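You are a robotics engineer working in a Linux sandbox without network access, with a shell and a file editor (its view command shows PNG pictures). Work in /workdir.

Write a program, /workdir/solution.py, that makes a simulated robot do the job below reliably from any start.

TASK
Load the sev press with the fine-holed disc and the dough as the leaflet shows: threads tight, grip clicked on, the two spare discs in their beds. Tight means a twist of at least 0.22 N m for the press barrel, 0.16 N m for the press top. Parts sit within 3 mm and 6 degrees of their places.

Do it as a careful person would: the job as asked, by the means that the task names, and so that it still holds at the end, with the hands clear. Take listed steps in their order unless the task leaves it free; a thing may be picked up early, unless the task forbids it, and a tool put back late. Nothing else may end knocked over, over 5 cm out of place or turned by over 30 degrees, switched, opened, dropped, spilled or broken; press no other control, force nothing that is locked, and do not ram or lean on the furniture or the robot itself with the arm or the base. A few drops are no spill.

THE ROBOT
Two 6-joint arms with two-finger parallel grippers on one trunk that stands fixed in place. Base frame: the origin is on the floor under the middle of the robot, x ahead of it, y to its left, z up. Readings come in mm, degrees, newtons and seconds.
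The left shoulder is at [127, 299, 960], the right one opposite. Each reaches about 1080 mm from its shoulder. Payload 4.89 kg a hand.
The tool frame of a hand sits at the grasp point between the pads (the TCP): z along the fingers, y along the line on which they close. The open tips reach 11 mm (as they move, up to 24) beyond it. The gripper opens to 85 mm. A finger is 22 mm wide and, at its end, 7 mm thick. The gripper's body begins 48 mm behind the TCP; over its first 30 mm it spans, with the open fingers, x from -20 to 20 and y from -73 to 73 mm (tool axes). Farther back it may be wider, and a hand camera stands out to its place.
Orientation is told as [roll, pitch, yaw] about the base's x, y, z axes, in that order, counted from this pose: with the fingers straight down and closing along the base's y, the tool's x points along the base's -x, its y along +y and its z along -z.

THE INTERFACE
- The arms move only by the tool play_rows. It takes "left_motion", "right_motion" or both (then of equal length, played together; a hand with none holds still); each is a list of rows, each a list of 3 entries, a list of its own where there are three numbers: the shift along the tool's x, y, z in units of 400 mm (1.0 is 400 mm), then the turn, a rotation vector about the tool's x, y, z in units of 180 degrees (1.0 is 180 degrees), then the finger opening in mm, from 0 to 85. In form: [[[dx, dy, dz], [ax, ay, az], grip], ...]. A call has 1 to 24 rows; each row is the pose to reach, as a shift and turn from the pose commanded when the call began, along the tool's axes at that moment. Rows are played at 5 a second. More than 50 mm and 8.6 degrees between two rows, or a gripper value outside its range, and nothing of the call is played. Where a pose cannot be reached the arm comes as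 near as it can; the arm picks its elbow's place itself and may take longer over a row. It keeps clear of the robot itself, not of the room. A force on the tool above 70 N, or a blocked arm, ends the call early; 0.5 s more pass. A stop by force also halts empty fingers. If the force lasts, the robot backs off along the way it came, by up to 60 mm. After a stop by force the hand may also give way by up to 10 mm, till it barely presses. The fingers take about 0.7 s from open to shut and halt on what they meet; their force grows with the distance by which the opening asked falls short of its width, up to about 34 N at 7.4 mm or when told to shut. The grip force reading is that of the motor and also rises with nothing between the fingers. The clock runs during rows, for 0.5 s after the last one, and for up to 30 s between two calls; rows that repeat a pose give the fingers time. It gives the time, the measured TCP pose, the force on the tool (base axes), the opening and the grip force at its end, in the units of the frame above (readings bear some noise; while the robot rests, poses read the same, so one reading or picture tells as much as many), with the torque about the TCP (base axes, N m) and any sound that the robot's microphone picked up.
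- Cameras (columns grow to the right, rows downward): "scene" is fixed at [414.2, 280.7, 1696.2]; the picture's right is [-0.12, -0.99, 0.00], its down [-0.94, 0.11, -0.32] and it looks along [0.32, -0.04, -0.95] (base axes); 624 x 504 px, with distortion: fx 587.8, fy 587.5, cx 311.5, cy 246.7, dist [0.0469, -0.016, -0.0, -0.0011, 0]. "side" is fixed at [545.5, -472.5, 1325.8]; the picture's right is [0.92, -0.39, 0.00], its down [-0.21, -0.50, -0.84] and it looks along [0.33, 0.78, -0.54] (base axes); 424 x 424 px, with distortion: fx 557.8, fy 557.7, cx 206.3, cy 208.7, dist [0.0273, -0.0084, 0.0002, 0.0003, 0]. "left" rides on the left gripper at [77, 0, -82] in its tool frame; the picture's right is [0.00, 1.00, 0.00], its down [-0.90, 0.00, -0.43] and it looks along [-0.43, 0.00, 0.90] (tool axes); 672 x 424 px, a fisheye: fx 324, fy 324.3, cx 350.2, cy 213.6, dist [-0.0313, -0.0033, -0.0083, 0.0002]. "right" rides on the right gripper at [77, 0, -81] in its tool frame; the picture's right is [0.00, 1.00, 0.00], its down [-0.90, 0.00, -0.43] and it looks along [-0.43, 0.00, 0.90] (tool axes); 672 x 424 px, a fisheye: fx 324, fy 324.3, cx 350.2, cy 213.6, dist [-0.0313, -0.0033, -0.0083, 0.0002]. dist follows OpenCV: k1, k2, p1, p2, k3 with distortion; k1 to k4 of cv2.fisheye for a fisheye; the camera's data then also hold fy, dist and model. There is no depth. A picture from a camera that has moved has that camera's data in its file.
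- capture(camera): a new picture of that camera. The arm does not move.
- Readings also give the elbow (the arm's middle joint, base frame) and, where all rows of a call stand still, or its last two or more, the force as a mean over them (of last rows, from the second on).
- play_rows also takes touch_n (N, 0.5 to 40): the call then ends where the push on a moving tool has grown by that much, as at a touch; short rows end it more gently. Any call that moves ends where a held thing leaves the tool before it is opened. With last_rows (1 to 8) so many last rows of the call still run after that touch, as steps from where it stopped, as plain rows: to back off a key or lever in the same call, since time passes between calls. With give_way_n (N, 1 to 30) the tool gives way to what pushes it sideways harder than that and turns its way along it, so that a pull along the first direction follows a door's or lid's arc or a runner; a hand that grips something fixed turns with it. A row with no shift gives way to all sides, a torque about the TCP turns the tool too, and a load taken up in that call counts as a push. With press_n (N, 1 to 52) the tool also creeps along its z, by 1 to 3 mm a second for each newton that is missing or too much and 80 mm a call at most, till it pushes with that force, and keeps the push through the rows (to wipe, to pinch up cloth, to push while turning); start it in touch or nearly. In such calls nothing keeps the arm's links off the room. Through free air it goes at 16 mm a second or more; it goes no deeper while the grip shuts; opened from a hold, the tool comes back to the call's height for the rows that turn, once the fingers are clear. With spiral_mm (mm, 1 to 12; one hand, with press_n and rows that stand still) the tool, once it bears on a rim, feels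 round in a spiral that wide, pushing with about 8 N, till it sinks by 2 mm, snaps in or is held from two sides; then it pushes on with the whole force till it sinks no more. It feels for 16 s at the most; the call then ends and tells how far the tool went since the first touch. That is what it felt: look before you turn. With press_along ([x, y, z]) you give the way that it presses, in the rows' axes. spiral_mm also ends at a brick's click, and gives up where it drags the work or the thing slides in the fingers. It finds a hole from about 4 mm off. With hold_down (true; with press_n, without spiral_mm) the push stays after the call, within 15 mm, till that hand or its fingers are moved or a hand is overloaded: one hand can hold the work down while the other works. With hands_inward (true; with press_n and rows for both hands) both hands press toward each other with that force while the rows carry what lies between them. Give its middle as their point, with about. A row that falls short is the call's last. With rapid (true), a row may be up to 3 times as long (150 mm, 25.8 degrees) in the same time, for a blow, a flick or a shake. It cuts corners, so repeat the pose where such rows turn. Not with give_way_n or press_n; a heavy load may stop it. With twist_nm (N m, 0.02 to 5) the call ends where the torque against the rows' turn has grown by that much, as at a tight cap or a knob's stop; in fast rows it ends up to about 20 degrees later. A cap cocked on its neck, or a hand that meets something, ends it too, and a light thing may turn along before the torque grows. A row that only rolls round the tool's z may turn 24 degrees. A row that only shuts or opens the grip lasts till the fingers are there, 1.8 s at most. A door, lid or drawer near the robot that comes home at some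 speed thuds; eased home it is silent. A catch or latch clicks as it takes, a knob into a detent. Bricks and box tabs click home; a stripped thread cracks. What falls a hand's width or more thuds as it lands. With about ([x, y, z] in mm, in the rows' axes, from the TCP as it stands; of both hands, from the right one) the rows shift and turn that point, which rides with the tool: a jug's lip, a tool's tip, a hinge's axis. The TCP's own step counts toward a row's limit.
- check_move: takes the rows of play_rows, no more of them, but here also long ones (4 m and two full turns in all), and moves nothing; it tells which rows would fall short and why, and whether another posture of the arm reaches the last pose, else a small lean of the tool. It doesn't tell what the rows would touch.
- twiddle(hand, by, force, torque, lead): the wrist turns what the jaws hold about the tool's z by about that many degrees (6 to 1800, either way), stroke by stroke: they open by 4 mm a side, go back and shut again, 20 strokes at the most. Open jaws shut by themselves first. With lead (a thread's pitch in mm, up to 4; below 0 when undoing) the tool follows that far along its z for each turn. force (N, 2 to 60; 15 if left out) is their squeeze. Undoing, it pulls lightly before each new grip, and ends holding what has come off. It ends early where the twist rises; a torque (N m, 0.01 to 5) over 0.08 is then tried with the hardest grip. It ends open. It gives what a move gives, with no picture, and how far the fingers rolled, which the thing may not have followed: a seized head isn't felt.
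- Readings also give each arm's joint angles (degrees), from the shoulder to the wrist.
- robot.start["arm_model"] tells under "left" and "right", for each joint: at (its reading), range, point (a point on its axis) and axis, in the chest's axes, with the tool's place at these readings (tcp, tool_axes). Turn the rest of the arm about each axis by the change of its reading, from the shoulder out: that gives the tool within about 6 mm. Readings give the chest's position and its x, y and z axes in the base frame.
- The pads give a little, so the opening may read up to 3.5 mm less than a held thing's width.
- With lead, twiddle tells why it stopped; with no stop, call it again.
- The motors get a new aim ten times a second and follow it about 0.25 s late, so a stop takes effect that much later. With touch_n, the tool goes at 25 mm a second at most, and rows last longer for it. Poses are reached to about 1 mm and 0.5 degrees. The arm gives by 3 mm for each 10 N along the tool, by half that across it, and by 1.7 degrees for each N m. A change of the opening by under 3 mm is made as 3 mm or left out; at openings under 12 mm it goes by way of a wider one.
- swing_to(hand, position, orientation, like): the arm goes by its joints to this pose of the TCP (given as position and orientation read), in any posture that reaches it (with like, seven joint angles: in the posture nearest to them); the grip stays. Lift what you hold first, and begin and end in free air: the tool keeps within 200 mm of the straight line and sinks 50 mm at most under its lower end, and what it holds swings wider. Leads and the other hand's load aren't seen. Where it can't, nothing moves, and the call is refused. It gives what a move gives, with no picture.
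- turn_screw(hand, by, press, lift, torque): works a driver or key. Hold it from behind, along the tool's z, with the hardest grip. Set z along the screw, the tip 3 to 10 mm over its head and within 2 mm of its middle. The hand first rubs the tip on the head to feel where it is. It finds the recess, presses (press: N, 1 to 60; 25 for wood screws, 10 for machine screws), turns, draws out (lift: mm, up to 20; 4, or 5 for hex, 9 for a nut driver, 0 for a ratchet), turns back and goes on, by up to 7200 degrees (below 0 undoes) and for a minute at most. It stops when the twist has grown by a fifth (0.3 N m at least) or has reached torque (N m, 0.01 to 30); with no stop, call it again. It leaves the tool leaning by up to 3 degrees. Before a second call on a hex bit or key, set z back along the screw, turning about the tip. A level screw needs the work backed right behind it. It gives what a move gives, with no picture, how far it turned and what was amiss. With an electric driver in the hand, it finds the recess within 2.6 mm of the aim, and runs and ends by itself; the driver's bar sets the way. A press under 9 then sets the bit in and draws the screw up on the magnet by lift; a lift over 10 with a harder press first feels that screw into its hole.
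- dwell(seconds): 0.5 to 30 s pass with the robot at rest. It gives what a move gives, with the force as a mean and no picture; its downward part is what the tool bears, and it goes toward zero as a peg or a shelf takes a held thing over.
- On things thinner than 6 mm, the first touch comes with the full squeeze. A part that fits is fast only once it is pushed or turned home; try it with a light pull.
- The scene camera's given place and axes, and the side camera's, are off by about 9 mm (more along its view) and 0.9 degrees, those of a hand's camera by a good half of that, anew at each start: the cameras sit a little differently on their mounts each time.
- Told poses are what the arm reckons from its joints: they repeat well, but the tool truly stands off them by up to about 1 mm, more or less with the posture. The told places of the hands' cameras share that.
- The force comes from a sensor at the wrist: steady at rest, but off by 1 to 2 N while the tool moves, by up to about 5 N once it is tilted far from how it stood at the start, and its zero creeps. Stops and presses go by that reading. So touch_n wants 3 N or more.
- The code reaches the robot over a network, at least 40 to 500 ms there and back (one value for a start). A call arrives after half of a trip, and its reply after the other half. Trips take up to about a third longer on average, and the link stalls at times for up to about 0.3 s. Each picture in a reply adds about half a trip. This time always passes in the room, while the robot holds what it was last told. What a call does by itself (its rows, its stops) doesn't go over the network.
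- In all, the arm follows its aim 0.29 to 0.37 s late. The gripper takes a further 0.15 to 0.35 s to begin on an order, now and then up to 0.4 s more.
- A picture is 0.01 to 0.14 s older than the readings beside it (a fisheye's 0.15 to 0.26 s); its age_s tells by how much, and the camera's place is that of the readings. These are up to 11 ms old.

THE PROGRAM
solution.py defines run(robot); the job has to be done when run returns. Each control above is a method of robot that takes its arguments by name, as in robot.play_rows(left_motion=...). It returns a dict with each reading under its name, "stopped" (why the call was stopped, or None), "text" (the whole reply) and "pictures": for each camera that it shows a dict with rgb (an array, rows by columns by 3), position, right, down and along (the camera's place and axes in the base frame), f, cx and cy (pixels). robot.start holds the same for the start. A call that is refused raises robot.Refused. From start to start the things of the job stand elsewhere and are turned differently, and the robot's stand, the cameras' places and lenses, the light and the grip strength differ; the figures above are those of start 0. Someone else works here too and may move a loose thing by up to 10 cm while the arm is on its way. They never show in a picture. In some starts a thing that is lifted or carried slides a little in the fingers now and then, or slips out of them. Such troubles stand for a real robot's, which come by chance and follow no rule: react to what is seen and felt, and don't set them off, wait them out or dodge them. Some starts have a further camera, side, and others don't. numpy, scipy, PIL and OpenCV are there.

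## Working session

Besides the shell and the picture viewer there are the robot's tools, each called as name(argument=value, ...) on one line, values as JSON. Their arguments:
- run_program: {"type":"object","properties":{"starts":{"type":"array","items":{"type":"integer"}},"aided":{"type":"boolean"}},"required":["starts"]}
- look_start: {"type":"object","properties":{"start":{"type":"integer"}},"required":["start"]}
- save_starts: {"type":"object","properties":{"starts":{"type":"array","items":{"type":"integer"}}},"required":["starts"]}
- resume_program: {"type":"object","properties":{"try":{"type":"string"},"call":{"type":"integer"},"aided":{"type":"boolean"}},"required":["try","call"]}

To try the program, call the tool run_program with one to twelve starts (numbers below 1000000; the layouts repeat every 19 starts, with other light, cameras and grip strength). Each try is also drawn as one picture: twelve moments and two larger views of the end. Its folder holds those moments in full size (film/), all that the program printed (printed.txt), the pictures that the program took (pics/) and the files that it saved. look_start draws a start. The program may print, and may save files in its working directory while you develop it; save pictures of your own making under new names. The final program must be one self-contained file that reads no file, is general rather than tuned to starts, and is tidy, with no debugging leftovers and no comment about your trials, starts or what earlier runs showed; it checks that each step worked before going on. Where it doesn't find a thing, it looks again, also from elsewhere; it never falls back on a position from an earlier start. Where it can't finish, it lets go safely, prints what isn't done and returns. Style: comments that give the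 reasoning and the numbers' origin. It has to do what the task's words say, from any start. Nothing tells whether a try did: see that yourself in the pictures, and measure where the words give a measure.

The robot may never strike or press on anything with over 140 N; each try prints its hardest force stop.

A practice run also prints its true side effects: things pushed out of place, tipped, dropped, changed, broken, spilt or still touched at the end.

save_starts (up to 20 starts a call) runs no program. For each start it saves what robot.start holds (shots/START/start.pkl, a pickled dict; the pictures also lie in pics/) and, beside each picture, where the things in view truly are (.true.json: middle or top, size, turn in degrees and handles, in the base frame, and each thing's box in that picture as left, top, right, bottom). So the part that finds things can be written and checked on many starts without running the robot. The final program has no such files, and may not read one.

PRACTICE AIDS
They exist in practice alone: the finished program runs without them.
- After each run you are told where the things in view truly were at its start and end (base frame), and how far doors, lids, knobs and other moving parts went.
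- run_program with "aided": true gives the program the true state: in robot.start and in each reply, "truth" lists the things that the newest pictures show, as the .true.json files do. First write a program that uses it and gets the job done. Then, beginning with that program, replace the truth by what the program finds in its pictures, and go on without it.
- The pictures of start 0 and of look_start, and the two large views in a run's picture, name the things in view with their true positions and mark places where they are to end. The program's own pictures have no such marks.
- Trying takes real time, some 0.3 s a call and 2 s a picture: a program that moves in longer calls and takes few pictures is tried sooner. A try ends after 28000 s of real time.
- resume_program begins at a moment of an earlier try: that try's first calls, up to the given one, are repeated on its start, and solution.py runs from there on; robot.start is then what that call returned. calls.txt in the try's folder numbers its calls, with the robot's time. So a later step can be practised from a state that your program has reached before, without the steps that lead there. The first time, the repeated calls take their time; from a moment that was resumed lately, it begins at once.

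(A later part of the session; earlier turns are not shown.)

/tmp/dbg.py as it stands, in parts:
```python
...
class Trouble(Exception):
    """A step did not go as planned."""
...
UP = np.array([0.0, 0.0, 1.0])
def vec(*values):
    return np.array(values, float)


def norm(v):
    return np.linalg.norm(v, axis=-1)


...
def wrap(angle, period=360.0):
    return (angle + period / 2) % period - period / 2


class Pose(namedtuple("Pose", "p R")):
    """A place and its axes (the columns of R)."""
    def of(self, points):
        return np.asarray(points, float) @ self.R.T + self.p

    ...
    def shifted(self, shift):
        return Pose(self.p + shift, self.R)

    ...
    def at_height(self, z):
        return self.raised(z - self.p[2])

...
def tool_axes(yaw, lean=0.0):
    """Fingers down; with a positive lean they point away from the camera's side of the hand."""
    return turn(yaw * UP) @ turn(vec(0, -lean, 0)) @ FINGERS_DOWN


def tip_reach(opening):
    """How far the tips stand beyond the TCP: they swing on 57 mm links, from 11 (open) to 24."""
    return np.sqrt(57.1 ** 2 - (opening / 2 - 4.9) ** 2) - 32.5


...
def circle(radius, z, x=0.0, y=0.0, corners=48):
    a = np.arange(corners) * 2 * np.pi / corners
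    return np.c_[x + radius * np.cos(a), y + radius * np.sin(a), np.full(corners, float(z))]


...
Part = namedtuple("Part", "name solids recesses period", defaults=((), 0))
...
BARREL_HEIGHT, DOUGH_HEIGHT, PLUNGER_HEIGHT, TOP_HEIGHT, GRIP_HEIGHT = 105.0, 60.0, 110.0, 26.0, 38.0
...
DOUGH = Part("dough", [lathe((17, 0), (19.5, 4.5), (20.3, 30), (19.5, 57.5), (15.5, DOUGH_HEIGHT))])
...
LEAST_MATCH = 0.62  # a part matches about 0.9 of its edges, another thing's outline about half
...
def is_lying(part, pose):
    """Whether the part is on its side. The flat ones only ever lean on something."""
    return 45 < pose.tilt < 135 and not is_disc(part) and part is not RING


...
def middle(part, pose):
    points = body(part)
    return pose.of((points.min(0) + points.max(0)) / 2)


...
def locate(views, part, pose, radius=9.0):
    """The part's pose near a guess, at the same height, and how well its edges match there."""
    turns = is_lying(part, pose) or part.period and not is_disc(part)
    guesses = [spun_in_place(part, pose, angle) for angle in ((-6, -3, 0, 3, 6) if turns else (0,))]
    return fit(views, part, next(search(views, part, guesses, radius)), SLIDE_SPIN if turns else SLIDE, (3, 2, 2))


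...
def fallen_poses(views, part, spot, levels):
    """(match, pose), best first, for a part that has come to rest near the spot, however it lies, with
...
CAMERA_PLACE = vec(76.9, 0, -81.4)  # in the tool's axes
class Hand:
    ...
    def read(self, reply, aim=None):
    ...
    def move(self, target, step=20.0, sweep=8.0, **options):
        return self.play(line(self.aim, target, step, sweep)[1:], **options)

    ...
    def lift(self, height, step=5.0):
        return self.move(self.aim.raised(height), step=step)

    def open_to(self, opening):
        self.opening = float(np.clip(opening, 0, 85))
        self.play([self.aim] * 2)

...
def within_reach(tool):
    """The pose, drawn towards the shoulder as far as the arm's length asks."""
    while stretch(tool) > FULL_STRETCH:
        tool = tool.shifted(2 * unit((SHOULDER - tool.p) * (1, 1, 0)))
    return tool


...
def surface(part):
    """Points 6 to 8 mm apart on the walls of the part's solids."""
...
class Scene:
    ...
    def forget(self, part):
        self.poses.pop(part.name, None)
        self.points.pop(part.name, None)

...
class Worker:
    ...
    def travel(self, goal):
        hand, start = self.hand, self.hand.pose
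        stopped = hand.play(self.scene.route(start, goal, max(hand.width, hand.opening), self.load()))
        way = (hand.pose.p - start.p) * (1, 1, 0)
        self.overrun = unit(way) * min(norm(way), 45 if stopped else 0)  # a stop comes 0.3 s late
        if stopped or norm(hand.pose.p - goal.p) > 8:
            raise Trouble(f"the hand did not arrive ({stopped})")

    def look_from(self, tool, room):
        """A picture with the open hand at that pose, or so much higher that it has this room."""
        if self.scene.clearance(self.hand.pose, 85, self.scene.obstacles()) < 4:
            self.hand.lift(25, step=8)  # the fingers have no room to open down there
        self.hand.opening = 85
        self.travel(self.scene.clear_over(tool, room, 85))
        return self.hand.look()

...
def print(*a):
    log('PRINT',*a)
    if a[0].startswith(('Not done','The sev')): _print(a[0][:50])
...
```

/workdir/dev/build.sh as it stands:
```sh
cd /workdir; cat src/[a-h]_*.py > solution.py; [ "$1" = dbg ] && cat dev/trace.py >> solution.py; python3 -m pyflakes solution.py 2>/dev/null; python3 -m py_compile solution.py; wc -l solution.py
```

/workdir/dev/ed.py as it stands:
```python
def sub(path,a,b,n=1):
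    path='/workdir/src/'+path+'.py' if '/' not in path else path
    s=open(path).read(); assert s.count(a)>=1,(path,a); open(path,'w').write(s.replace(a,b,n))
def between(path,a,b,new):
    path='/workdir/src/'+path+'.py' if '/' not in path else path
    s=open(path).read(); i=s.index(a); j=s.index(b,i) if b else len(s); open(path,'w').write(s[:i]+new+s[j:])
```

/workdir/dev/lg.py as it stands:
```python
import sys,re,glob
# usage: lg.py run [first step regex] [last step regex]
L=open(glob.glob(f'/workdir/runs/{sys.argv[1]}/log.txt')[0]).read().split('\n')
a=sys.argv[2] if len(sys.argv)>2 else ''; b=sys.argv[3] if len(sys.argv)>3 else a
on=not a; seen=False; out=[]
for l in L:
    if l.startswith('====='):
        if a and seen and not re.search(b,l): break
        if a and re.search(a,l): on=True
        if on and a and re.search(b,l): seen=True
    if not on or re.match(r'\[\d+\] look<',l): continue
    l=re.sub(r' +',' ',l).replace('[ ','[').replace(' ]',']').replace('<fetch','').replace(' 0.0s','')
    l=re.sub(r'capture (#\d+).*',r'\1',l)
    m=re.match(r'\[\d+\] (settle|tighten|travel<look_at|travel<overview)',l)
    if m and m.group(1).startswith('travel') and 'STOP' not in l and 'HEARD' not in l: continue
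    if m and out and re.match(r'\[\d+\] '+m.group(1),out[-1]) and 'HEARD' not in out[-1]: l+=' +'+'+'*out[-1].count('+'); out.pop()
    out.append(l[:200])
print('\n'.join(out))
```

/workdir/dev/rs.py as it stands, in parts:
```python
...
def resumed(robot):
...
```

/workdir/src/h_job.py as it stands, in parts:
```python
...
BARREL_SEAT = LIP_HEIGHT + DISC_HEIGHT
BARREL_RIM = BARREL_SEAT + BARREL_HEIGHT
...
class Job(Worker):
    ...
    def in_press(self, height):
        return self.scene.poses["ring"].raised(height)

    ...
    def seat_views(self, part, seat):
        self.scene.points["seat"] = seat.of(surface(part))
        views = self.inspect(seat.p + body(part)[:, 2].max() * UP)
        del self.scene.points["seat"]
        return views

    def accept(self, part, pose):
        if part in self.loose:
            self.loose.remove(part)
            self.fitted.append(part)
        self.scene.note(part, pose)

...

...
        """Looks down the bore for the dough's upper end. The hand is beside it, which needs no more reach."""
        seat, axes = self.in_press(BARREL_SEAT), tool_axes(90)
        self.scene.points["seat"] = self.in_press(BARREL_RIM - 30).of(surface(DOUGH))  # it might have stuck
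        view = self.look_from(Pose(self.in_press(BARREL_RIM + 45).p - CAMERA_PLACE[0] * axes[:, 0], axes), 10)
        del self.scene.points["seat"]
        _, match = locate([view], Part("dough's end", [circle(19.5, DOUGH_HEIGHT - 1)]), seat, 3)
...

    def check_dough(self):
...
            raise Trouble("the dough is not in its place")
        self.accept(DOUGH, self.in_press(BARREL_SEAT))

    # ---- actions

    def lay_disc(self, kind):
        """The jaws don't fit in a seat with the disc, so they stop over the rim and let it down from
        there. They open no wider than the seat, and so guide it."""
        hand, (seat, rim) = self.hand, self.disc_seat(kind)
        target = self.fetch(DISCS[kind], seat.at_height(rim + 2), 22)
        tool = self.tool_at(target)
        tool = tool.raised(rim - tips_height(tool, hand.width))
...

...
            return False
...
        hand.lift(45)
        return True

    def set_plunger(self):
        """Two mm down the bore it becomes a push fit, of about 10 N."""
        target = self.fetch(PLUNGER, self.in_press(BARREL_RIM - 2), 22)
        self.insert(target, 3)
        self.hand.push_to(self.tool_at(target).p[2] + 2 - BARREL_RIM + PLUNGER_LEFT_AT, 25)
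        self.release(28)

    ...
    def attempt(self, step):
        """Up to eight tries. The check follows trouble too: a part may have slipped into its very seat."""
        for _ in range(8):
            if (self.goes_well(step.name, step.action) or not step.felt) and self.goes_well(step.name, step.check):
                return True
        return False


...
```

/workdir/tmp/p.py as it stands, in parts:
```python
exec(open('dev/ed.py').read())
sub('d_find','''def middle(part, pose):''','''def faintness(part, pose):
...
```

View /tmp/b.png

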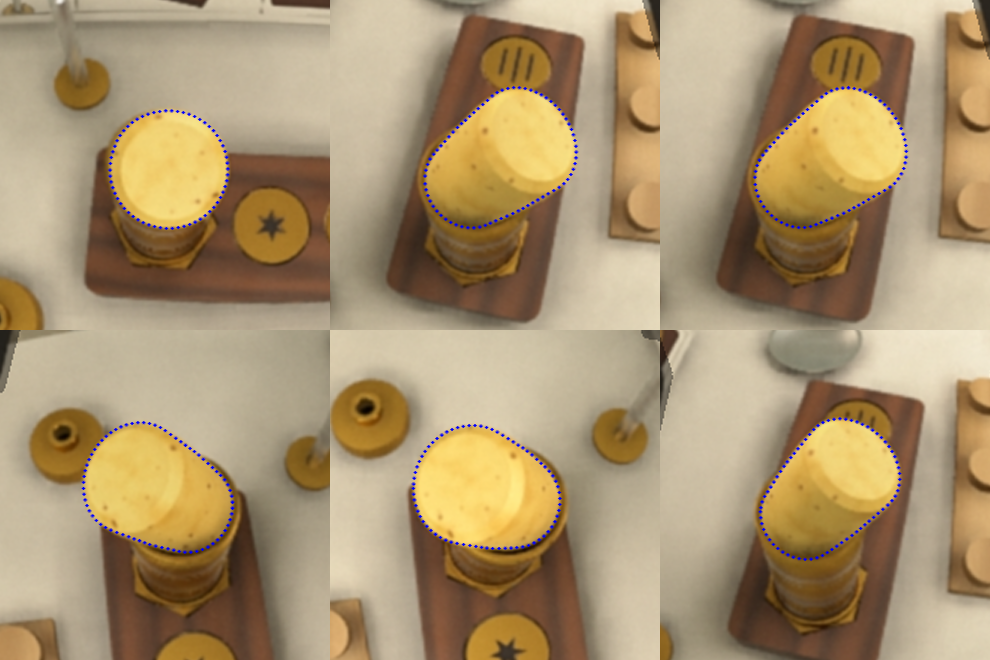

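```bash
cd /workdir && python3 - <<'E'
exec(open('dev/ed.py').read())
between('h_job','    def check_dough(self):','    # ---- actions','''    def dough_is_down(self):
        """Looks down the bore for the dough's upper end. The hand is beside it, which needs no more reach."""
        seat, axes = self.in_press(BARREL_SEAT), tool_axes(90)
        self.scene.points["seat"] = self.in_press(BARREL_RIM - 30).of(surface(DOUGH))  # it might have stuck
        view = self.look_from(Pose(self.in_press(BARREL_RIM + 45).p - CAMERA_PLACE[0] * axes[:, 0], axes), 10)
        del self.scene.points["seat"]
        _, match = locate([view], Part("dough's end", [circle(19.5, DOUGH_HEIGHT - 1)]), seat, 3)
        return match > 0.45  # the empty bore matches about 0.3

    def check_dough(self):
        if not (self.dough_is_down() or (self.unwedge_dough() and self.dough_is_down())):
            raise Trouble("the dough is not in its place")
        self.accept(DOUGH, self.in_press(BARREL_SEAT))

''')
sub('h_job','''    def set_plunger(self):''','''    def unwedge_dough(self):
        """Tells whether the dough sticks at a slant in the barrel's mouth. If so, the jaws shut to the
        bore's width along that slant, which rights it without squeezing it."""
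        hand, mouth = self.hand, self.in_press(BARREL_RIM)
        match, pose = fallen_poses(self.seat_views(DOUGH, mouth), DOUGH, mouth.p, mouth.p[2] - vec(0, 10, 20, 30))[0]
        offset = middle(DOUGH, pose) - mouth.p
        if match < LEAST_MATCH or is_lying(DOUGH, pose) or norm(offset[:2]) > 20:
            return False
        tool = Pose(mouth.p + (max(offset[2], 3) + 2 + tip_reach(44)) * UP, tool_axes(wrap(pose.heading + 90, 180)))
        round_it = tool.shifted(offset * (1, 1, 0))
        self.travel(within_reach(round_it.at_height(hand.pose.p[2])))
        if not hand.move(round_it, step=3, touch_n=3):
            hand.move(tool, step=2)
            hand.open_to(44)
            hand.open_to(60)
        hand.lift(45)
        return True

    def set_plunger(self):''')
E
cat > dev/x91.py <<'E'
def _run(robot):
    job,steps=resumed(robot)
    job.scene.forget(DOUGH); job.let_go_at['dough']=job.in_press(BARREL_RIM+15).p
    job.check_dough(); steps.pop(0)
    while steps and job.attempt(steps[0]): steps.pop(0)
    print('left',[s.name for s in steps])
E
python3 dev/rs.py 082_start91 271 "dough into" x91
```

```text
1941 solution.py
```

resume_program(try="081_start91", call=448, aided=true)

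```text
start 91: the program ran to its end; ended at 1272 s after 179 calls; force stops 0; side effects: none; picture: runs/084_start91/film.png
truly, at the start (base frame, mm): sev press stand middle [857.0, 229.0, 754.0], turned -94.0 degrees; six-sided ring middle [697.0, 379.0, 749.0], turned -63.0 degrees; fine-holed disc middle [747.0, 173.0, 761.0], turned -90.0 degrees; potato dough roll middle [987.0, 20.0, 770.0], turned 157.0 degrees; plunger middle [973.0, 351.0, 795.0], turned 99.0 degrees; star disc middle [747.0, 95.0, 761.0], turned -90.0 degrees; slotted disc middle [747.0, 251.0, 761.0], turned -90.0 degrees; press barrel middle [948.0, 445.0, 765.0], turned -44.0 degrees; press top middle [795.0, 399.0, 753.0], turned -22.0 degrees; wooden palm grip middle [687.0, -14.0, 759.0], turned 103.0 degrees; folded blue t-shirt middle [875.0, -178.0, 771.0], turned -89.0 degrees; folded blue t-shirt middle [873.0, -175.0, 750.0], turned -91.0 degrees; disc board middle [747.0, 173.0, 750.0], turned -90.0 degrees; steel saucer middle [907.0, 50.0, 745.0], turned 180.0 degrees
truly, at the end (base frame, mm): sev press stand middle [857.0, 229.0, 754.0], turned -94.0 degrees; six-sided ring middle [861.0, 290.0, 770.0], turned -38.0 degrees; potato dough roll middle [859.0, 290.0, 797.0], turned -151.0 degrees; plunger middle [861.0, 291.0, 882.0], turned 100.0 degrees; star disc middle [857.0, 222.0, 765.0], turned -93.0 degrees; slotted disc middle [852.0, 160.0, 765.0], turned -93.0 degrees; press barrel middle [861.0, 290.0, 820.0], turned -58.0 degrees; press top middle [861.0, 290.0, 874.0], turned 0.0 degrees; wooden palm grip middle [861.0, 291.0, 943.0], turned 110.0 degrees; disc board middle [747.0, 173.0, 750.0], turned -90.0 degrees; sev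 press leaflet middle [1128.0, 258.0, 873.0], turned -91.0 degrees; steel saucer middle [907.0, 50.0, 745.0], turned 180.0 degrees
```

```bash
cd /workdir && ls -d runs/084*; python3 dev/lg.py "084*" | grep -v "> fit\|> locate \[2\]" | cut -c1-170 | head -24; tail -2 runs/084*/log.txt
```

```text
runs/084_start91
[1] travel<look_from [860.4 367. 916.7] [-0.2 0. 90.2] F [0.3 0.7 0.] T -0.02 w 84.8 0.1 
[3] #0
 > locate [1] dough's end <[860.5 290. 766.6] y-93.5 t0.0> 3 -> (<[863.8 290.2 766.6] y-93.5 t0.0> 0.08)
[4] travel<look_from [860.3 289.6 976.5] [0.1 0. 60.2] F [-0.6 0.9 0.] T -0.01 w 84.8 0.0 
[6] #1
[7] travel<look_from [860.3 289.9 976.2] [0. 0. -60.1] F [-0.3 1. -0.5] T -0.02 w 84.8 0.1 
[9] #2
[10] travel<unwedge_dough [854.7 290.6 976.6] [0. -0.1 -83.7] F [-0.2 0.9 -0.4] T -0.03 w 84.8 0.1 
[11] unwedge_dough<check_dough [854.5 290.4 910.8] [0. -0.1 -83.7] F [-0.4 1.1 0.2] T 0.01 w 84.8 0.2 
[12] unwedge_dough<check_dough [860.6 289.9 910.5] [-0.1 -0.1 -83.7] F [-0.3 1.2 -0.5] T -0.02 w 84.8 0.1 
[13] open_to<unwedge_dough [860.6 289.9 910.7] [0. -0.1 -83.7] F [-0.2 0.5 -0.5] T -0.01 w 43.9 0.0 
[14] open_to<unwedge_dough [860.6 289.9 910.6] [0. -0.1 -83.7] F [-0.4 0.4 -0.6] T -0.02 w 60.0 0.1 
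[15] lift<unwedge_dough [860.4 289.9 955.6] [0. -0.1 -83.7] F [0.4 0.9 -0.1] T -0.03 w 60.0 0.1 
[16] travel<look_from [860.6 367.3 955.9] [0. -0.1 90.1] F [-0.1 0.7 0.] T -0.01 w 85.2 0.1 
[17] travel<look_from [860.8 367.2 917.] [0. -0.1 90.] F [-0.7 0.5 -0.1] T -0.02 w 85.2 0.0 
[19] #3
 TRUE potato dough roll [859.0, 290.0, 797.0] -148.0 0 [767.0, 827.0]
 > locate [1] dough's end <[860.5 290. 766.6] y-93.5 t0.0> 3 -> (<[858.7 290.3 766.6] y-93.5 t0.0> 1.00)
===== plunger into the barrel t=930
 > plan plunger [124] [18] 22 [7] -> (G(0,10,0,0) <[860.5 290. 869.6] y6.5 t0.0>) 0.1s
[20] travel<look_from [971. 351. 892.1] [0.2 -10.1 0.1] F [0.4 -0.2 0.2] T 0.01 w 85.2 0.0 
[22] #4
 > locate [1] plunger <[973. 350.9 739.8] y-0.0 t0.0> -> (<[973.3 351.4 739.8] y-0.0 t0.0> 0.88)
[23] take [971. 351.1 892.2] [0.2 -10.1 0.1] F [0.5 -0.3 0.2] T 0.01 w 34.0 0.2 
===== stand back in its place t=1272
PRINT left []
```

```bash
cd /workdir && sh dev/build.sh && awk 'length>120' solution.py | wc -l && cp -r src old/src9
```

```text
1867 solution.py
0
```

run_program(starts=[100,101,102,103,104,105,106,107,108,109,110,111], aided=false)

```text
start 100: the program ran to its end; ended at 866 s after 411 calls; force stops 0; side effects: none; picture: runs/085_start100/film.png
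truly, at the start (base frame, mm): sev press stand middle [864.0, 233.0, 754.0], turned -100.0 degrees; six-sided ring middle [727.0, 374.0, 749.0], turned -38.0 degrees; fine-holed disc middle [750.0, 190.0, 761.0], turned -90.0 degrees; potato dough roll middle [972.0, 155.0, 770.0], turned 102.0 degrees; plunger middle [925.0, 431.0, 795.0], turned 21.0 degrees; star disc middle [749.0, 112.0, 761.0], turned -90.0 degrees; slotted disc middle [750.0, 268.0, 761.0], turned -90.0 degrees; press barrel middle [723.0, 462.0, 792.0], turned 166.0 degrees; press top middle [820.0, 403.0, 753.0], turned 97.0 degrees; wooden palm grip middle [812.0, 41.0, 759.0], turned -86.0 degrees; disc board middle [750.0, 190.0, 750.0], turned -90.0 degrees
truly, at the end (base frame, mm): sev press stand middle [864.0, 233.0, 754.0], turned -100.0 degrees; six-sided ring middle [875.0, 293.0, 770.0], turned -104.0 degrees; fine-holed disc middle [875.0, 293.0, 766.0], turned -95.0 degrees; potato dough roll middle [873.0, 295.0, 797.0], turned 94.0 degrees; plunger middle [875.0, 293.0, 882.0], turned 16.0 degrees; star disc middle [863.0, 226.0, 765.0], turned -101.0 degrees; slotted disc middle [851.0, 165.0, 765.0], turned -101.0 degrees; press barrel middle [875.0, 293.0, 820.0], turned 152.0 degrees; press top middle [875.0, 293.0, 874.0], turned 113.0 degrees; wooden palm grip middle [875.0, 293.0, 943.0], turned -87.0 degrees; disc board middle [750.0, 190.0, 750.0], turned -90.0 degrees
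The sev press is loaded.

start 101: the program ran to its end; ended at 956 s after 493 calls; force stops 0; side effects: none; picture: runs/085_start101/film.png
truly, at the start (base frame, mm): sev press stand middle [869.0, 241.0, 754.0], turned -80.0 degrees; six-sided ring middle [672.0, 367.0, 749.0], turned -24.0 degrees; fine-holed disc middle [715.0, 207.0, 761.0], turned -81.0 degrees; potato dough roll middle [754.0, 4.0, 770.0], turned -106.0 degrees; plunger middle [930.0, 456.0, 795.0], turned 13.0 degrees; star disc middle [728.0, 130.0, 761.0], turned -81.0 degrees; slotted disc middle [703.0, 284.0, 761.0], turned -81.0 degrees; press barrel middle [655.0, 460.0, 765.0], turned 173.0 degrees; press top middle [812.0, 439.0, 753.0], turned -141.0 degrees; wooden palm grip middle [683.0, 13.0, 759.0], turned -83.0 degrees; disc board middle [715.0, 207.0, 750.0], turned -81.0 degrees; folded blue t-shirt middle [825.0, -178.0, 771.0], turned -89.0 degrees
truly, at the end (base frame, mm): sev press stand middle [869.0, 241.0, 754.0], turned -81.0 degrees; six-sided ring middle [859.0, 301.0, 770.0], turned -85.0 degrees; fine-holed disc middle [859.0, 300.0, 766.0], turned -6.0 degrees; potato dough roll middle [859.0, 302.0, 797.0], turned -63.0 degrees; plunger middle [859.0, 301.0, 882.0], turned 9.0 degrees; star disc middle [871.0, 234.0, 765.0], turned -22.0 degrees; slotted disc middle [881.0, 173.0, 765.0], turned -80.0 degrees; press barrel middle [859.0, 301.0, 820.0], turned 22.0 degrees; press top middle [859.0, 301.0, 874.0], turned -145.0 degrees; wooden palm grip middle [859.0, 301.0, 943.0], turned -83.0 degrees; disc board middle [715.0, 207.0, 750.0], turned -81.0 degrees
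dough into the barrel: the jaws did not get hold of the dough
dough into the barrel: the dough is not in its place
The sev press is loaded.

start 102: the program ran to its end; ended at 844 s after 447 calls; force stops 0; side effects: none; picture: runs/085_start102/film.png
truly, at the start (base frame, mm): sev press stand middle [894.0, 318.0, 754.0], turned 93.0 degrees; six-sided ring middle [741.0, 500.0, 749.0], turned 25.0 degrees; fine-holed disc middle [698.0, 235.0, 761.0], turned -87.0 degrees; potato dough roll middle [625.0, 247.0, 770.0], turned -2.0 degrees; plunger middle [901.0, 485.0, 795.0], turned 129.0 degrees; star disc middle [702.0, 157.0, 761.0], turned -87.0 degrees; slotted disc middle [694.0, 313.0, 761.0], turned -87.0 degrees; press barrel middle [622.0, 520.0, 765.0], turned -98.0 degrees; press top middle [715.0, 402.0, 753.0], turned -132.0 degrees; wooden palm grip middle [674.0, 68.0, 759.0], turned -28.0 degrees; disc board middle [698.0, 235.0, 750.0], turned -87.0 degrees; steel saucer middle [857.0, 100.0, 745.0], turned 180.0 degrees; folded blue t-shirt middle [825.0, -128.0, 771.0], turned -89.0 degrees; folded blue t-shirt middle [823.0, -125.0, 750.0], turned -91.0 degrees
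truly, at the end (base frame, mm): sev press stand middle [895.0, 318.0, 754.0], turned 93.0 degrees; six-sided ring middle [898.0, 257.0, 770.0], turned 29.0 degrees; fine-holed disc middle [897.0, 258.0, 766.0], turned -99.0 degrees; potato dough roll middle [897.0, 256.0, 797.0], turned -10.0 degrees; plunger middle [898.0, 257.0, 882.0], turned 118.0 degrees; star disc middle [893.0, 325.0, 765.0], turned -86.0 degrees; slotted disc middle [891.0, 387.0, 765.0], turned -87.0 degrees; press barrel middle [898.0, 257.0, 820.0], turned -21.0 degrees; press top middle [898.0, 257.0, 874.0], turned -133.0 degrees; wooden palm grip middle [898.0, 257.0, 943.0], turned -35.0 degrees; disc board middle [698.0, 235.0, 750.0], turned -87.0 degrees
The sev press is loaded.

start 103: the program ran to its end; ended at 985 s after 473 calls; force stops 0; side effects: none; picture: runs/085_start103/film.png
truly, at the start (base frame, mm): sev press stand middle [812.0, 225.0, 754.0], turned -100.0 degrees; six-sided ring middle [716.0, 443.0, 749.0], turned 10.0 degrees; fine-holed disc middle [689.0, 213.0, 761.0], turned -80.0 degrees; potato dough roll middle [756.0, 44.0, 770.0], turned 19.0 degrees; plunger middle [917.0, 410.0, 795.0], turned 60.0 degrees; star disc middle [702.0, 137.0, 761.0], turned -80.0 degrees; slotted disc middle [675.0, 290.0, 761.0], turned -80.0 degrees; press barrel middle [930.0, 260.0, 765.0], turned 70.0 degrees; press top middle [810.0, 409.0, 753.0], turned -175.0 degrees; wooden palm grip middle [658.0, -7.0, 759.0], turned -165.0 degrees; folded blue t-shirt middle [825.0, -178.0, 771.0], turned -89.0 degrees; folded blue t-shirt middle [823.0, -175.0, 750.0], turned -91.0 degrees; steel saucer middle [857.0, 50.0, 745.0], turned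 180.0 degrees; disc board middle [689.0, 213.0, 750.0], turned -80.0 degrees
truly, at the end (base frame, mm): sev press stand middle [812.0, 224.0, 754.0], turned -100.0 degrees; six-sided ring middle [823.0, 284.0, 770.0], turned 16.0 degrees; fine-holed disc middle [823.0, 284.0, 766.0], turned -14.0 degrees; potato dough roll middle [823.0, 285.0, 797.0], turned 17.0 degrees; plunger middle [824.0, 285.0, 882.0], turned 57.0 degrees; star disc middle [811.0, 217.0, 765.0], turned -100.0 degrees; slotted disc middle [801.0, 156.0, 765.0], turned -102.0 degrees; press barrel middle [823.0, 284.0, 820.0], turned -36.0 degrees; press top middle [823.0, 284.0, 874.0], turned -179.0 degrees; wooden palm grip middle [824.0, 285.0, 943.0], turned -168.0 degrees; disc board middle [689.0, 213.0, 750.0], turned -80.0 degrees
The sev press is loaded.

start 104: the program ran to its end; ended at 997 s after 481 calls; force stops 0; side effects: none; picture: runs/085_start104/film.png
truly, at the start (base frame, mm): sev press stand middle [808.0, 229.0, 754.0], turned -94.0 degrees; six-sided ring middle [680.0, 382.0, 749.0], turned -121.0 degrees; fine-holed disc middle [686.0, 145.0, 761.0], turned -101.0 degrees; potato dough roll middle [773.0, 42.0, 770.0], turned -80.0 degrees; plunger middle [896.0, 430.0, 795.0], turned 162.0 degrees; star disc middle [672.0, 69.0, 761.0], turned -101.0 degrees; slotted disc middle [701.0, 222.0, 761.0], turned -101.0 degrees; press barrel middle [702.0, 482.0, 765.0], turned 166.0 degrees; press top middle [815.0, 424.0, 753.0], turned -80.0 degrees; wooden palm grip middle [907.0, 251.0, 759.0], turned -104.0 degrees; disc board middle [686.0, 145.0, 750.0], turned -101.0 degrees; folded blue t-shirt middle [825.0, -178.0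, 771.0], turned -89.0 degrees
truly, at the end (base frame, mm): sev press stand middle [808.0, 229.0, 754.0], turned -94.0 degrees; six-sided ring middle [812.0, 290.0, 770.0], turned -98.0 degrees; fine-holed disc middle [813.0, 290.0, 766.0], turned -179.0 degrees; potato dough roll middle [813.0, 290.0, 797.0], turned -73.0 degrees; plunger middle [813.0, 290.0, 882.0], turned 164.0 degrees; star disc middle [807.0, 222.0, 765.0], turned -94.0 degrees; slotted disc middle [803.0, 160.0, 765.0], turned -94.0 degrees; press barrel middle [812.0, 290.0, 820.0], turned -76.0 degrees; press top middle [812.0, 290.0, 874.0], turned -78.0 degrees; wooden palm grip middle [813.0, 290.0, 943.0], turned -128.0 degrees; disc board middle [686.0, 145.0, 750.0], turned -101.0 degrees
ring into the stand: the ring is not where it was
ring into the stand: the ring is not in its place
The sev press is loaded.

start 105: the program ran to its end; ended at 1018 s after 494 calls; force stops 0; side effects: none; picture: runs/085_start105/film.png
truly, at the start (base frame, mm): sev press stand middle [824.0, 243.0, 754.0], turned 90.0 degrees; six-sided ring middle [672.0, 350.0, 749.0], turned 179.0 degrees; fine-holed disc middle [720.0, 199.0, 761.0], turned -86.0 degrees; potato dough roll middle [633.0, 247.0, 770.0], turned 113.0 degrees; plunger middle [861.0, 408.0, 795.0], turned -59.0 degrees; star disc middle [725.0, 121.0, 761.0], turned -86.0 degrees; slotted disc middle [714.0, 277.0, 761.0], turned -86.0 degrees; press barrel middle [756.0, 449.0, 765.0], turned -26.0 degrees; press top middle [648.0, 437.0, 753.0], turned 88.0 degrees; wooden palm grip middle [683.0, 18.0, 759.0], turned -40.0 degrees; folded blue t-shirt middle [825.0, -178.0, 771.0], turned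 -89.0 degrees; folded blue t-shirt middle [823.0, -175.0, 750.0], turned -91.0 degrees; disc board middle [720.0, 199.0, 750.0], turned -86.0 degrees; steel saucer middle [857.0, 50.0, 745.0], turned 180.0 degrees
truly, at the end (base frame, mm): sev press stand middle [824.0, 243.0, 754.0], turned 90.0 degrees; six-sided ring middle [825.0, 182.0, 770.0], turned -154.0 degrees; fine-holed disc middle [825.0, 181.0, 766.0], turned -100.0 degrees; potato dough roll middle [824.0, 181.0, 797.0], turned 91.0 degrees; plunger middle [825.0, 182.0, 882.0], turned -72.0 degrees; star disc middle [824.0, 250.0, 765.0], turned -90.0 degrees; slotted disc middle [824.0, 312.0, 765.0], turned -90.0 degrees; press barrel middle [825.0, 182.0, 820.0], turned 13.0 degrees; press top middle [825.0, 182.0, 874.0], turned 76.0 degrees; wooden palm grip middle [825.0, 182.0, 943.0], turned -49.0 degrees; disc board middle [720.0, 199.0, 750.0], turned -86.0 degrees
barrel into the ring: the top is not where it was
barrel into the ring: the barrel is not in its place
The sev press is loaded.

start 106: the program ran to its end; ended at 1073 s after 527 calls; force stops 0; side effects: none; picture: runs/085_start106/film.png
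truly, at the start (base frame, mm): sev press stand middle [899.0, 276.0, 754.0], turned -127.0 degrees; six-sided ring middle [745.0, 351.0, 749.0], turned -93.0 degrees; fine-holed disc middle [723.0, 180.0, 761.0], turned -98.0 degrees; potato dough roll middle [808.0, 19.0, 770.0], turned -14.0 degrees; plunger middle [921.0, 452.0, 795.0], turned 167.0 degrees; star disc middle [712.0, 103.0, 761.0], turned -98.0 degrees; slotted disc middle [734.0, 257.0, 761.0], turned -98.0 degrees; press barrel middle [691.0, 444.0, 765.0], turned -51.0 degrees; press top middle [797.0, 451.0, 753.0], turned 145.0 degrees; wooden palm grip middle [815.0, 91.0, 759.0], turned 34.0 degrees; disc board middle [723.0, 180.0, 750.0], turned -98.0 degrees; folded blue t-shirt middle [875.0, -178.0, 771.0], turned -89.0 degrees; folded blue t-shirt middle [873.0, -175.0, 750.0], turned -91.0 degrees
truly, at the end (base frame, mm): sev press stand middle [902.0, 281.0, 754.0], turned -125.0 degrees; six-sided ring middle [936.0, 331.0, 770.0], turned -68.0 degrees; fine-holed disc middle [937.0, 331.0, 766.0], turned 174.0 degrees; potato dough roll middle [937.0, 330.0, 797.0], turned -77.0 degrees; plunger middle [937.0, 331.0, 882.0], turned 159.0 degrees; star disc middle [898.0, 276.0, 765.0], turned 176.0 degrees; slotted disc middle [863.0, 225.0, 765.0], turned -125.0 degrees; press barrel middle [936.0, 331.0, 820.0], turned 48.0 degrees; press top middle [936.0, 331.0, 874.0], turned 137.0 degrees; wooden palm grip middle [937.0, 331.0, 943.0], turned 29.0 degrees; disc board middle [723.0, 180.0, 750.0], turned -98.0 degrees
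The sev press is loaded.

start 107: the program ran to its end; ended at 1309 s after 618 calls; force stops 0; side effects: none; picture: runs/085_start107/film.png
truly, at the start (base frame, mm): sev press stand middle [881.0, 284.0, 754.0], turned -93.0 degrees; six-sided ring middle [660.0, 389.0, 749.0], turned -175.0 degrees; fine-holed disc middle [769.0, 309.0, 761.0], turned -92.0 degrees; potato dough roll middle [654.0, 197.0, 770.0], turned -146.0 degrees; plunger middle [626.0, 513.0, 795.0], turned 137.0 degrees; star disc middle [767.0, 231.0, 761.0], turned -92.0 degrees; slotted disc middle [771.0, 387.0, 761.0], turned -92.0 degrees; press barrel middle [720.0, 542.0, 765.0], turned -74.0 degrees; press top middle [875.0, 471.0, 753.0], turned 93.0 degrees; wooden palm grip middle [673.0, 65.0, 759.0], turned 84.0 degrees; folded blue t-shirt middle [825.0, -128.0, 771.0], turned -89.0 degrees; folded blue t-shirt middle [823.0, -125.0, 750.0], turned -91.0 degrees; steel saucer middle [857.0, 100.0, 745.0], turned 180.0 degrees; disc board middle [769.0, 309.0, 750.0], turned -92.0 degrees
truly, at the end (base frame, mm): sev press stand middle [881.0, 282.0, 754.0], turned -92.0 degrees; six-sided ring middle [883.0, 343.0, 770.0], turned -155.0 degrees; fine-holed disc middle [883.0, 343.0, 766.0], turned -84.0 degrees; potato dough roll middle [882.0, 343.0, 797.0], turned -47.0 degrees; plunger middle [883.0, 342.0, 882.0], turned 145.0 degrees; star disc middle [881.0, 274.0, 765.0], turned -91.0 degrees; slotted disc middle [879.0, 213.0, 765.0], turned -92.0 degrees; press barrel middle [883.0, 343.0, 820.0], turned -42.0 degrees; press top middle [883.0, 343.0, 874.0], turned 108.0 degrees; wooden palm grip middle [883.0, 342.0, 943.0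], turned 93.0 degrees; disc board middle [769.0, 309.0, 750.0], turned -92.0 degrees
fine-holed disc into the ring: the hand did not arrive (stopped in row 5 (left hand): the held thing left the tool; the commanded pose is now the measured one)
fine-holed disc into the ring: the fine-holed disc is not in its place
dough into the barrel: the jaws did not get hold of the dough
dough into the barrel: the dough is not in its place
The sev press is loaded.

start 108: the program ran to its end; ended at 954 s after 432 calls; force stops 0; side effects: none; picture: runs/085_start108/film.png
truly, at the start (base frame, mm): sev press stand middle [830.0, 294.0, 754.0], turned -78.0 degrees; six-sided ring middle [643.0, 391.0, 749.0], turned 160.0 degrees; fine-holed disc middle [684.0, 175.0, 761.0], turned -98.0 degrees; potato dough roll middle [927.0, 100.0, 770.0], turned -9.0 degrees; plunger middle [923.0, 481.0, 795.0], turned 155.0 degrees; star disc middle [673.0, 98.0, 761.0], turned -98.0 degrees; slotted disc middle [694.0, 253.0, 761.0], turned -98.0 degrees; press barrel middle [735.0, 486.0, 792.0], turned -163.0 degrees; press top middle [833.0, 495.0, 753.0], turned -142.0 degrees; wooden palm grip middle [766.0, 136.0, 759.0], turned 78.0 degrees; disc board middle [684.0, 175.0, 750.0], turned -98.0 degrees; folded blue t-shirt middle [825.0, -128.0, 771.0], turned -89.0 degrees; folded blue t-shirt middle [823.0, -125.0, 750.0], turned -91.0 degrees; steel saucer middle [857.0, 100.0, 745.0], turned 180.0 degrees
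truly, at the end (base frame, mm): sev press stand middle [830.0, 294.0, 754.0], turned -78.0 degrees; six-sided ring middle [818.0, 354.0, 770.0], turned 158.0 degrees; fine-holed disc middle [818.0, 353.0, 766.0], turned -178.0 degrees; potato dough roll middle [817.0, 352.0, 797.0], turned 4.0 degrees; plunger middle [818.0, 354.0, 882.0], turned 155.0 degrees; star disc middle [832.0, 288.0, 765.0], turned 163.0 degrees; slotted disc middle [845.0, 227.0, 765.0], turned -81.0 degrees; press barrel middle [818.0, 354.0, 820.0], turned -175.0 degrees; press top middle [818.0, 354.0, 874.0], turned -143.0 degrees; wooden palm grip middle [818.0, 354.0, 943.0], turned 80.0 degrees; disc board middle [684.0, 175.0, 750.0], turned -98.0 degrees
The sev press is loaded.

start 109: the program ran to its end; ended at 1203 s after 557 calls; force stops 0; side effects: none; picture: runs/085_start109/film.png
truly, at the start (base frame, mm): sev press stand middle [851.0, 235.0, 754.0], turned 69.0 degrees; six-sided ring middle [620.0, 306.0, 749.0], turned 145.0 degrees; fine-holed disc middle [685.0, 139.0, 761.0], turned -80.0 degrees; potato dough roll middle [638.0, -17.0, 770.0], turned -103.0 degrees; plunger middle [660.0, 417.0, 795.0], turned -87.0 degrees; star disc middle [698.0, 62.0, 761.0], turned -80.0 degrees; slotted disc middle [672.0, 216.0, 761.0], turned -80.0 degrees; press barrel middle [768.0, 431.0, 765.0], turned 169.0 degrees; press top middle [914.0, 440.0, 753.0], turned -155.0 degrees; wooden palm grip middle [766.0, 13.0, 759.0], turned -9.0 degrees; folded blue t-shirt middle [825.0, -178.0, 771.0], turned -89.0 degrees; folded blue t-shirt middle [823.0, -175.0, 750.0], turned -91.0 degrees; disc board middle [685.0, 139.0, 750.0],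 turned -80.0 degrees; steel saucer middle [857.0, 50.0, 745.0], turned 180.0 degrees
truly, at the end (base frame, mm): sev press stand middle [851.0, 235.0, 754.0], turned 69.0 degrees; six-sided ring middle [829.0, 178.0, 770.0], turned 125.0 degrees; fine-holed disc middle [829.0, 178.0, 766.0], turned 4.0 degrees; potato dough roll middle [829.0, 179.0, 797.0], turned -101.0 degrees; plunger middle [829.0, 178.0, 882.0], turned -75.0 degrees; star disc middle [854.0, 242.0, 765.0], turned 9.0 degrees; slotted disc middle [876.0, 300.0, 765.0], turned -112.0 degrees; press barrel middle [829.0, 178.0, 820.0], turned 125.0 degrees; press top middle [829.0, 178.0, 874.0], turned -147.0 degrees; wooden palm grip middle [829.0, 178.0, 943.0], turned 0.0 degrees; disc board middle [685.0, 139.0, 750.0], turned -80.0 degrees
barrel into the ring: the barrel is not where it was
barrel into the ring: the barrel is not in its place
top over the rod: the hand did not arrive (stopped in row 5 (left hand): the held thing left the tool; the commanded pose is now the measured one)
top over the rod: the top is not in its place
The sev press is loaded.

start 110: the program ran to its end; ended at 1077 s after 525 calls; force stops 0; side effects: none; picture: runs/085_start110/film.png
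truly, at the start (base frame, mm): sev press stand middle [857.0, 229.0, 754.0], turned -94.0 degrees; six-sided ring middle [697.0, 379.0, 749.0], turned -63.0 degrees; fine-holed disc middle [747.0, 173.0, 761.0], turned -90.0 degrees; potato dough roll middle [987.0, 20.0, 770.0], turned 157.0 degrees; plunger middle [973.0, 351.0, 795.0], turned 99.0 degrees; star disc middle [747.0, 95.0, 761.0], turned -90.0 degrees; slotted disc middle [747.0, 251.0, 761.0], turned -90.0 degrees; press barrel middle [948.0, 445.0, 765.0], turned -44.0 degrees; press top middle [795.0, 399.0, 753.0], turned -22.0 degrees; wooden palm grip middle [687.0, -14.0, 759.0], turned 103.0 degrees; disc board middle [747.0, 173.0, 750.0], turned -90.0 degrees; folded blue t-shirt middle [875.0, -178.0, 771.0], turned -89.0 degrees; folded blue t-shirt middle [873.0, -175.0, 750.0], turned -91.0 degrees; steel saucer middle [907.0, 50.0, 745.0], turned 180.0 degrees
truly, at the end (base frame, mm): sev press stand middle [857.0, 229.0, 754.0], turned -94.0 degrees; six-sided ring middle [861.0, 290.0, 770.0], turned -38.0 degrees; fine-holed disc middle [861.0, 290.0, 766.0], turned -88.0 degrees; potato dough roll middle [861.0, 288.0, 797.0], turned 166.0 degrees; plunger middle [861.0, 290.0, 882.0], turned 99.0 degrees; star disc middle [856.0, 221.0, 765.0], turned -94.0 degrees; slotted disc middle [852.0, 161.0, 765.0], turned -93.0 degrees; press barrel middle [861.0, 290.0, 820.0], turned -60.0 degrees; press top middle [861.0, 290.0, 874.0], turned -2.0 degrees; wooden palm grip middle [861.0, 290.0, 943.0], turned 109.0 degrees; disc board middle [747.0, 173.0, 750.0], turned -90.0 degrees
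dough into the barrel: the jaws did not get hold of the dough
dough into the barrel: the dough is not in its place
The sev press is loaded.

start 111: the program ran to its end; ended at 1381 s after 669 calls; force stops 0; side effects: none; picture: runs/085_start111/film.png
truly, at the start (base frame, mm): sev press stand middle [801.0, 234.0, 754.0], turned -95.0 degrees; six-sided ring middle [659.0, 370.0, 749.0], turned -93.0 degrees; fine-holed disc middle [679.0, 178.0, 761.0], turned -91.0 degrees; potato dough roll middle [808.0, 4.0, 770.0], turned -85.0 degrees; plunger middle [889.0, 506.0, 795.0], turned 48.0 degrees; star disc middle [678.0, 100.0, 761.0], turned -91.0 degrees; slotted disc middle [680.0, 256.0, 761.0], turned -91.0 degrees; press barrel middle [763.0, 495.0, 765.0], turned -61.0 degrees; press top middle [800.0, 401.0, 753.0], turned -51.0 degrees; wooden palm grip middle [767.0, 70.0, 759.0], turned -27.0 degrees; disc board middle [679.0, 178.0, 750.0], turned -91.0 degrees; folded blue t-shirt middle [825.0, -178.0, 771.0], turned -89.0 degrees; steel saucer middle [857.0, 50.0, 745.0], turned 180.0 degrees
truly, at the end (base frame, mm): sev press stand middle [801.0, 234.0, 754.0], turned -95.0 degrees; six-sided ring middle [807.0, 295.0, 770.0], turned -99.0 degrees; fine-holed disc middle [807.0, 294.0, 766.0], turned -11.0 degrees; potato dough roll middle [808.0, 294.0, 797.0], turned -67.0 degrees; plunger middle [808.0, 295.0, 882.0], turned 48.0 degrees; star disc middle [801.0, 229.0, 765.0], turned -95.0 degrees; slotted disc middle [794.0, 166.0, 765.0], turned -95.0 degrees; press barrel middle [807.0, 295.0, 820.0], turned -58.0 degrees; press top middle [807.0, 295.0, 874.0], turned -51.0 degrees; wooden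 palm grip middle [808.0, 295.0, 943.0], turned -72.0 degrees; disc board middle [679.0, 178.0, 750.0], turned -91.0 degrees
barrel into the ring: the top is not where it was
barrel into the ring: the barrel is not in its place
barrel into the ring: the barrel was not set down
barrel into the ring: the barrel is not in its place
barrel into the ring: the barrel is not where it was
barrel into the ring: the barrel is not in its place
The sev press is loaded.
```

```bash
cd /workdir && python3 - <<'E'
import numpy as np
# stand x,y,yaw | ring x,y,yaw | fine | dough | plunger | star x,y,yaw | slot x,y,yaw | barrel | top | grip
R={100:(864,233,-100,875,293,-104,875,293,873,295,875,293,863,226,-101,851,165,-101,875,293,875,293,875,293),
101:(869,241,-81,859,301,-85,859,300,859,302,859,301,871,234,-22,881,173,-80,859,301,859,301,859,301),
102:(895,318,93,898,257,29,897,258,897,256,898,257,893,325,-86,891,387,-87,898,257,898,257,898,257),
103:(812,224,-100,823,284,16,823,284,823,285,824,285,811,217,-100,801,156,-102,823,284,823,284,824,285),
104:(808,229,-94,812,290,-98,813,290,813,290,813,290,807,222,-94,803,160,-94,812,290,812,290,813,290),
105:(824,243,90,825,182,-154,825,181,824,181,825,182,824,250,-90,824,312,-90,825,182,825,182,825,182),
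106:(902,281,-125,936,331,-68,937,331,937,330,937,331,898,276,176,863,225,-125,936,331,936,331,937,331),
107:(881,282,-92,883,343,-155,883,343,882,343,883,342,881,274,-91,879,213,-92,883,343,883,343,883,342),
108:(830,294,-78,818,354,158,818,353,817,352,818,354,832,288,163,845,227,-81,818,354,818,354,818,354),
109:(851,235,69,829,178,125,829,178,829,179,829,178,854,242,9,876,300,-112,829,178,829,178,829,178),
110:(857,229,-94,861,290,-38,861,290,861,288,861,290,856,221,-94,852,161,-93,861,290,861,290,861,290),
111:(801,234,-95,807,295,-99,807,294,808,294,808,295,801,229,-95,794,166,-95,807,295,807,295,808,295)}
w=lambda a,p:(a+p/2)%p-p/2
for k,r in R.items():
    s=np.array(r[:2]);u=np.array([np.cos(np.radians(r[2])),np.sin(np.radians(r[2]))]);d=lambda i,p:round(float(np.linalg.norm(np.array(r[i:i+2])-p)),1)
    ring=np.array(r[3:5])
    print(k,'ring',d(3,s-62*u),w(r[5]-r[2],60),'star',d(12,s+6*u),w(r[14]-r[2],60),'slot',d(15,s+68*u),w(r[17]-r[2],180),'off the ring axis',[d(i,ring) for i in (6,8,10,18,20,22)])
E
cmp solution.py runs/085_start111/solution.py && echo same; grep -n "pickle\|open(\|truth\|log(" solution.py | grep -v "np.log"
```

```text
100 ring 1.1 -4.0 star 1.1 -1.0 slot 1.6 -1.0 off the ring axis [0.0, 2.8, 0.0, 0.0, 0.0, 0.0]
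101 ring 1.3 -4.0 star 1.5 -1.0 slot 1.6 1.0 off the ring axis [1.0, 1.0, 0.0, 0.0, 0.0, 0.0]
102 ring 0.9 -4.0 star 2.0 1.0 slot 1.2 0.0 off the ring axis [1.4, 1.4, 0.0, 0.0, 0.0, 0.0]
103 ring 1.1 -4.0 star 1.1 0.0 slot 1.3 -2.0 off the ring axis [0.0, 1.0, 1.4, 0.0, 0.0, 1.4]
104 ring 0.9 -4.0 star 1.2 0.0 slot 1.2 0.0 off the ring axis [1.0, 1.0, 1.0, 0.0, 0.0, 1.0]
105 ring 1.4 -4.0 star 1.0 0.0 slot 1.0 0.0 off the ring axis [1.0, 1.4, 0.0, 0.0, 0.0, 0.0]
106 ring 1.7 -3.0 star 0.6 1.0 slot 0.3 0.0 off the ring axis [1.0, 1.4, 1.0, 0.0, 0.0, 1.0]
107 ring 1.0 -3.0 star 2.0 1.0 slot 1.1 0.0 off the ring axis [0.0, 1.0, 1.0, 0.0, 0.0, 1.0]
108 ring 1.1 -4.0 star 0.8 1.0 slot 1.0 -3.0 off the ring axis [1.0, 2.2, 0.0, 0.0, 0.0, 0.0]
109 ring 0.9 -4.0 star 1.6 0.0 slot 1.6 -1.0 off the ring axis [0.0, 1.0, 0.0, 0.0, 0.0, 0.0]
110 ring 0.9 -4.0 star 2.1 0.0 slot 0.3 1.0 off the ring axis [0.0, 2.0, 0.0, 0.0, 0.0, 0.0]
111 ring 1.0 -4.0 star 1.1 0.0 slot 1.1 0.0 off the ring axis [1.0, 1.4, 1.0, 0.0, 0.0, 1.0]
same
```

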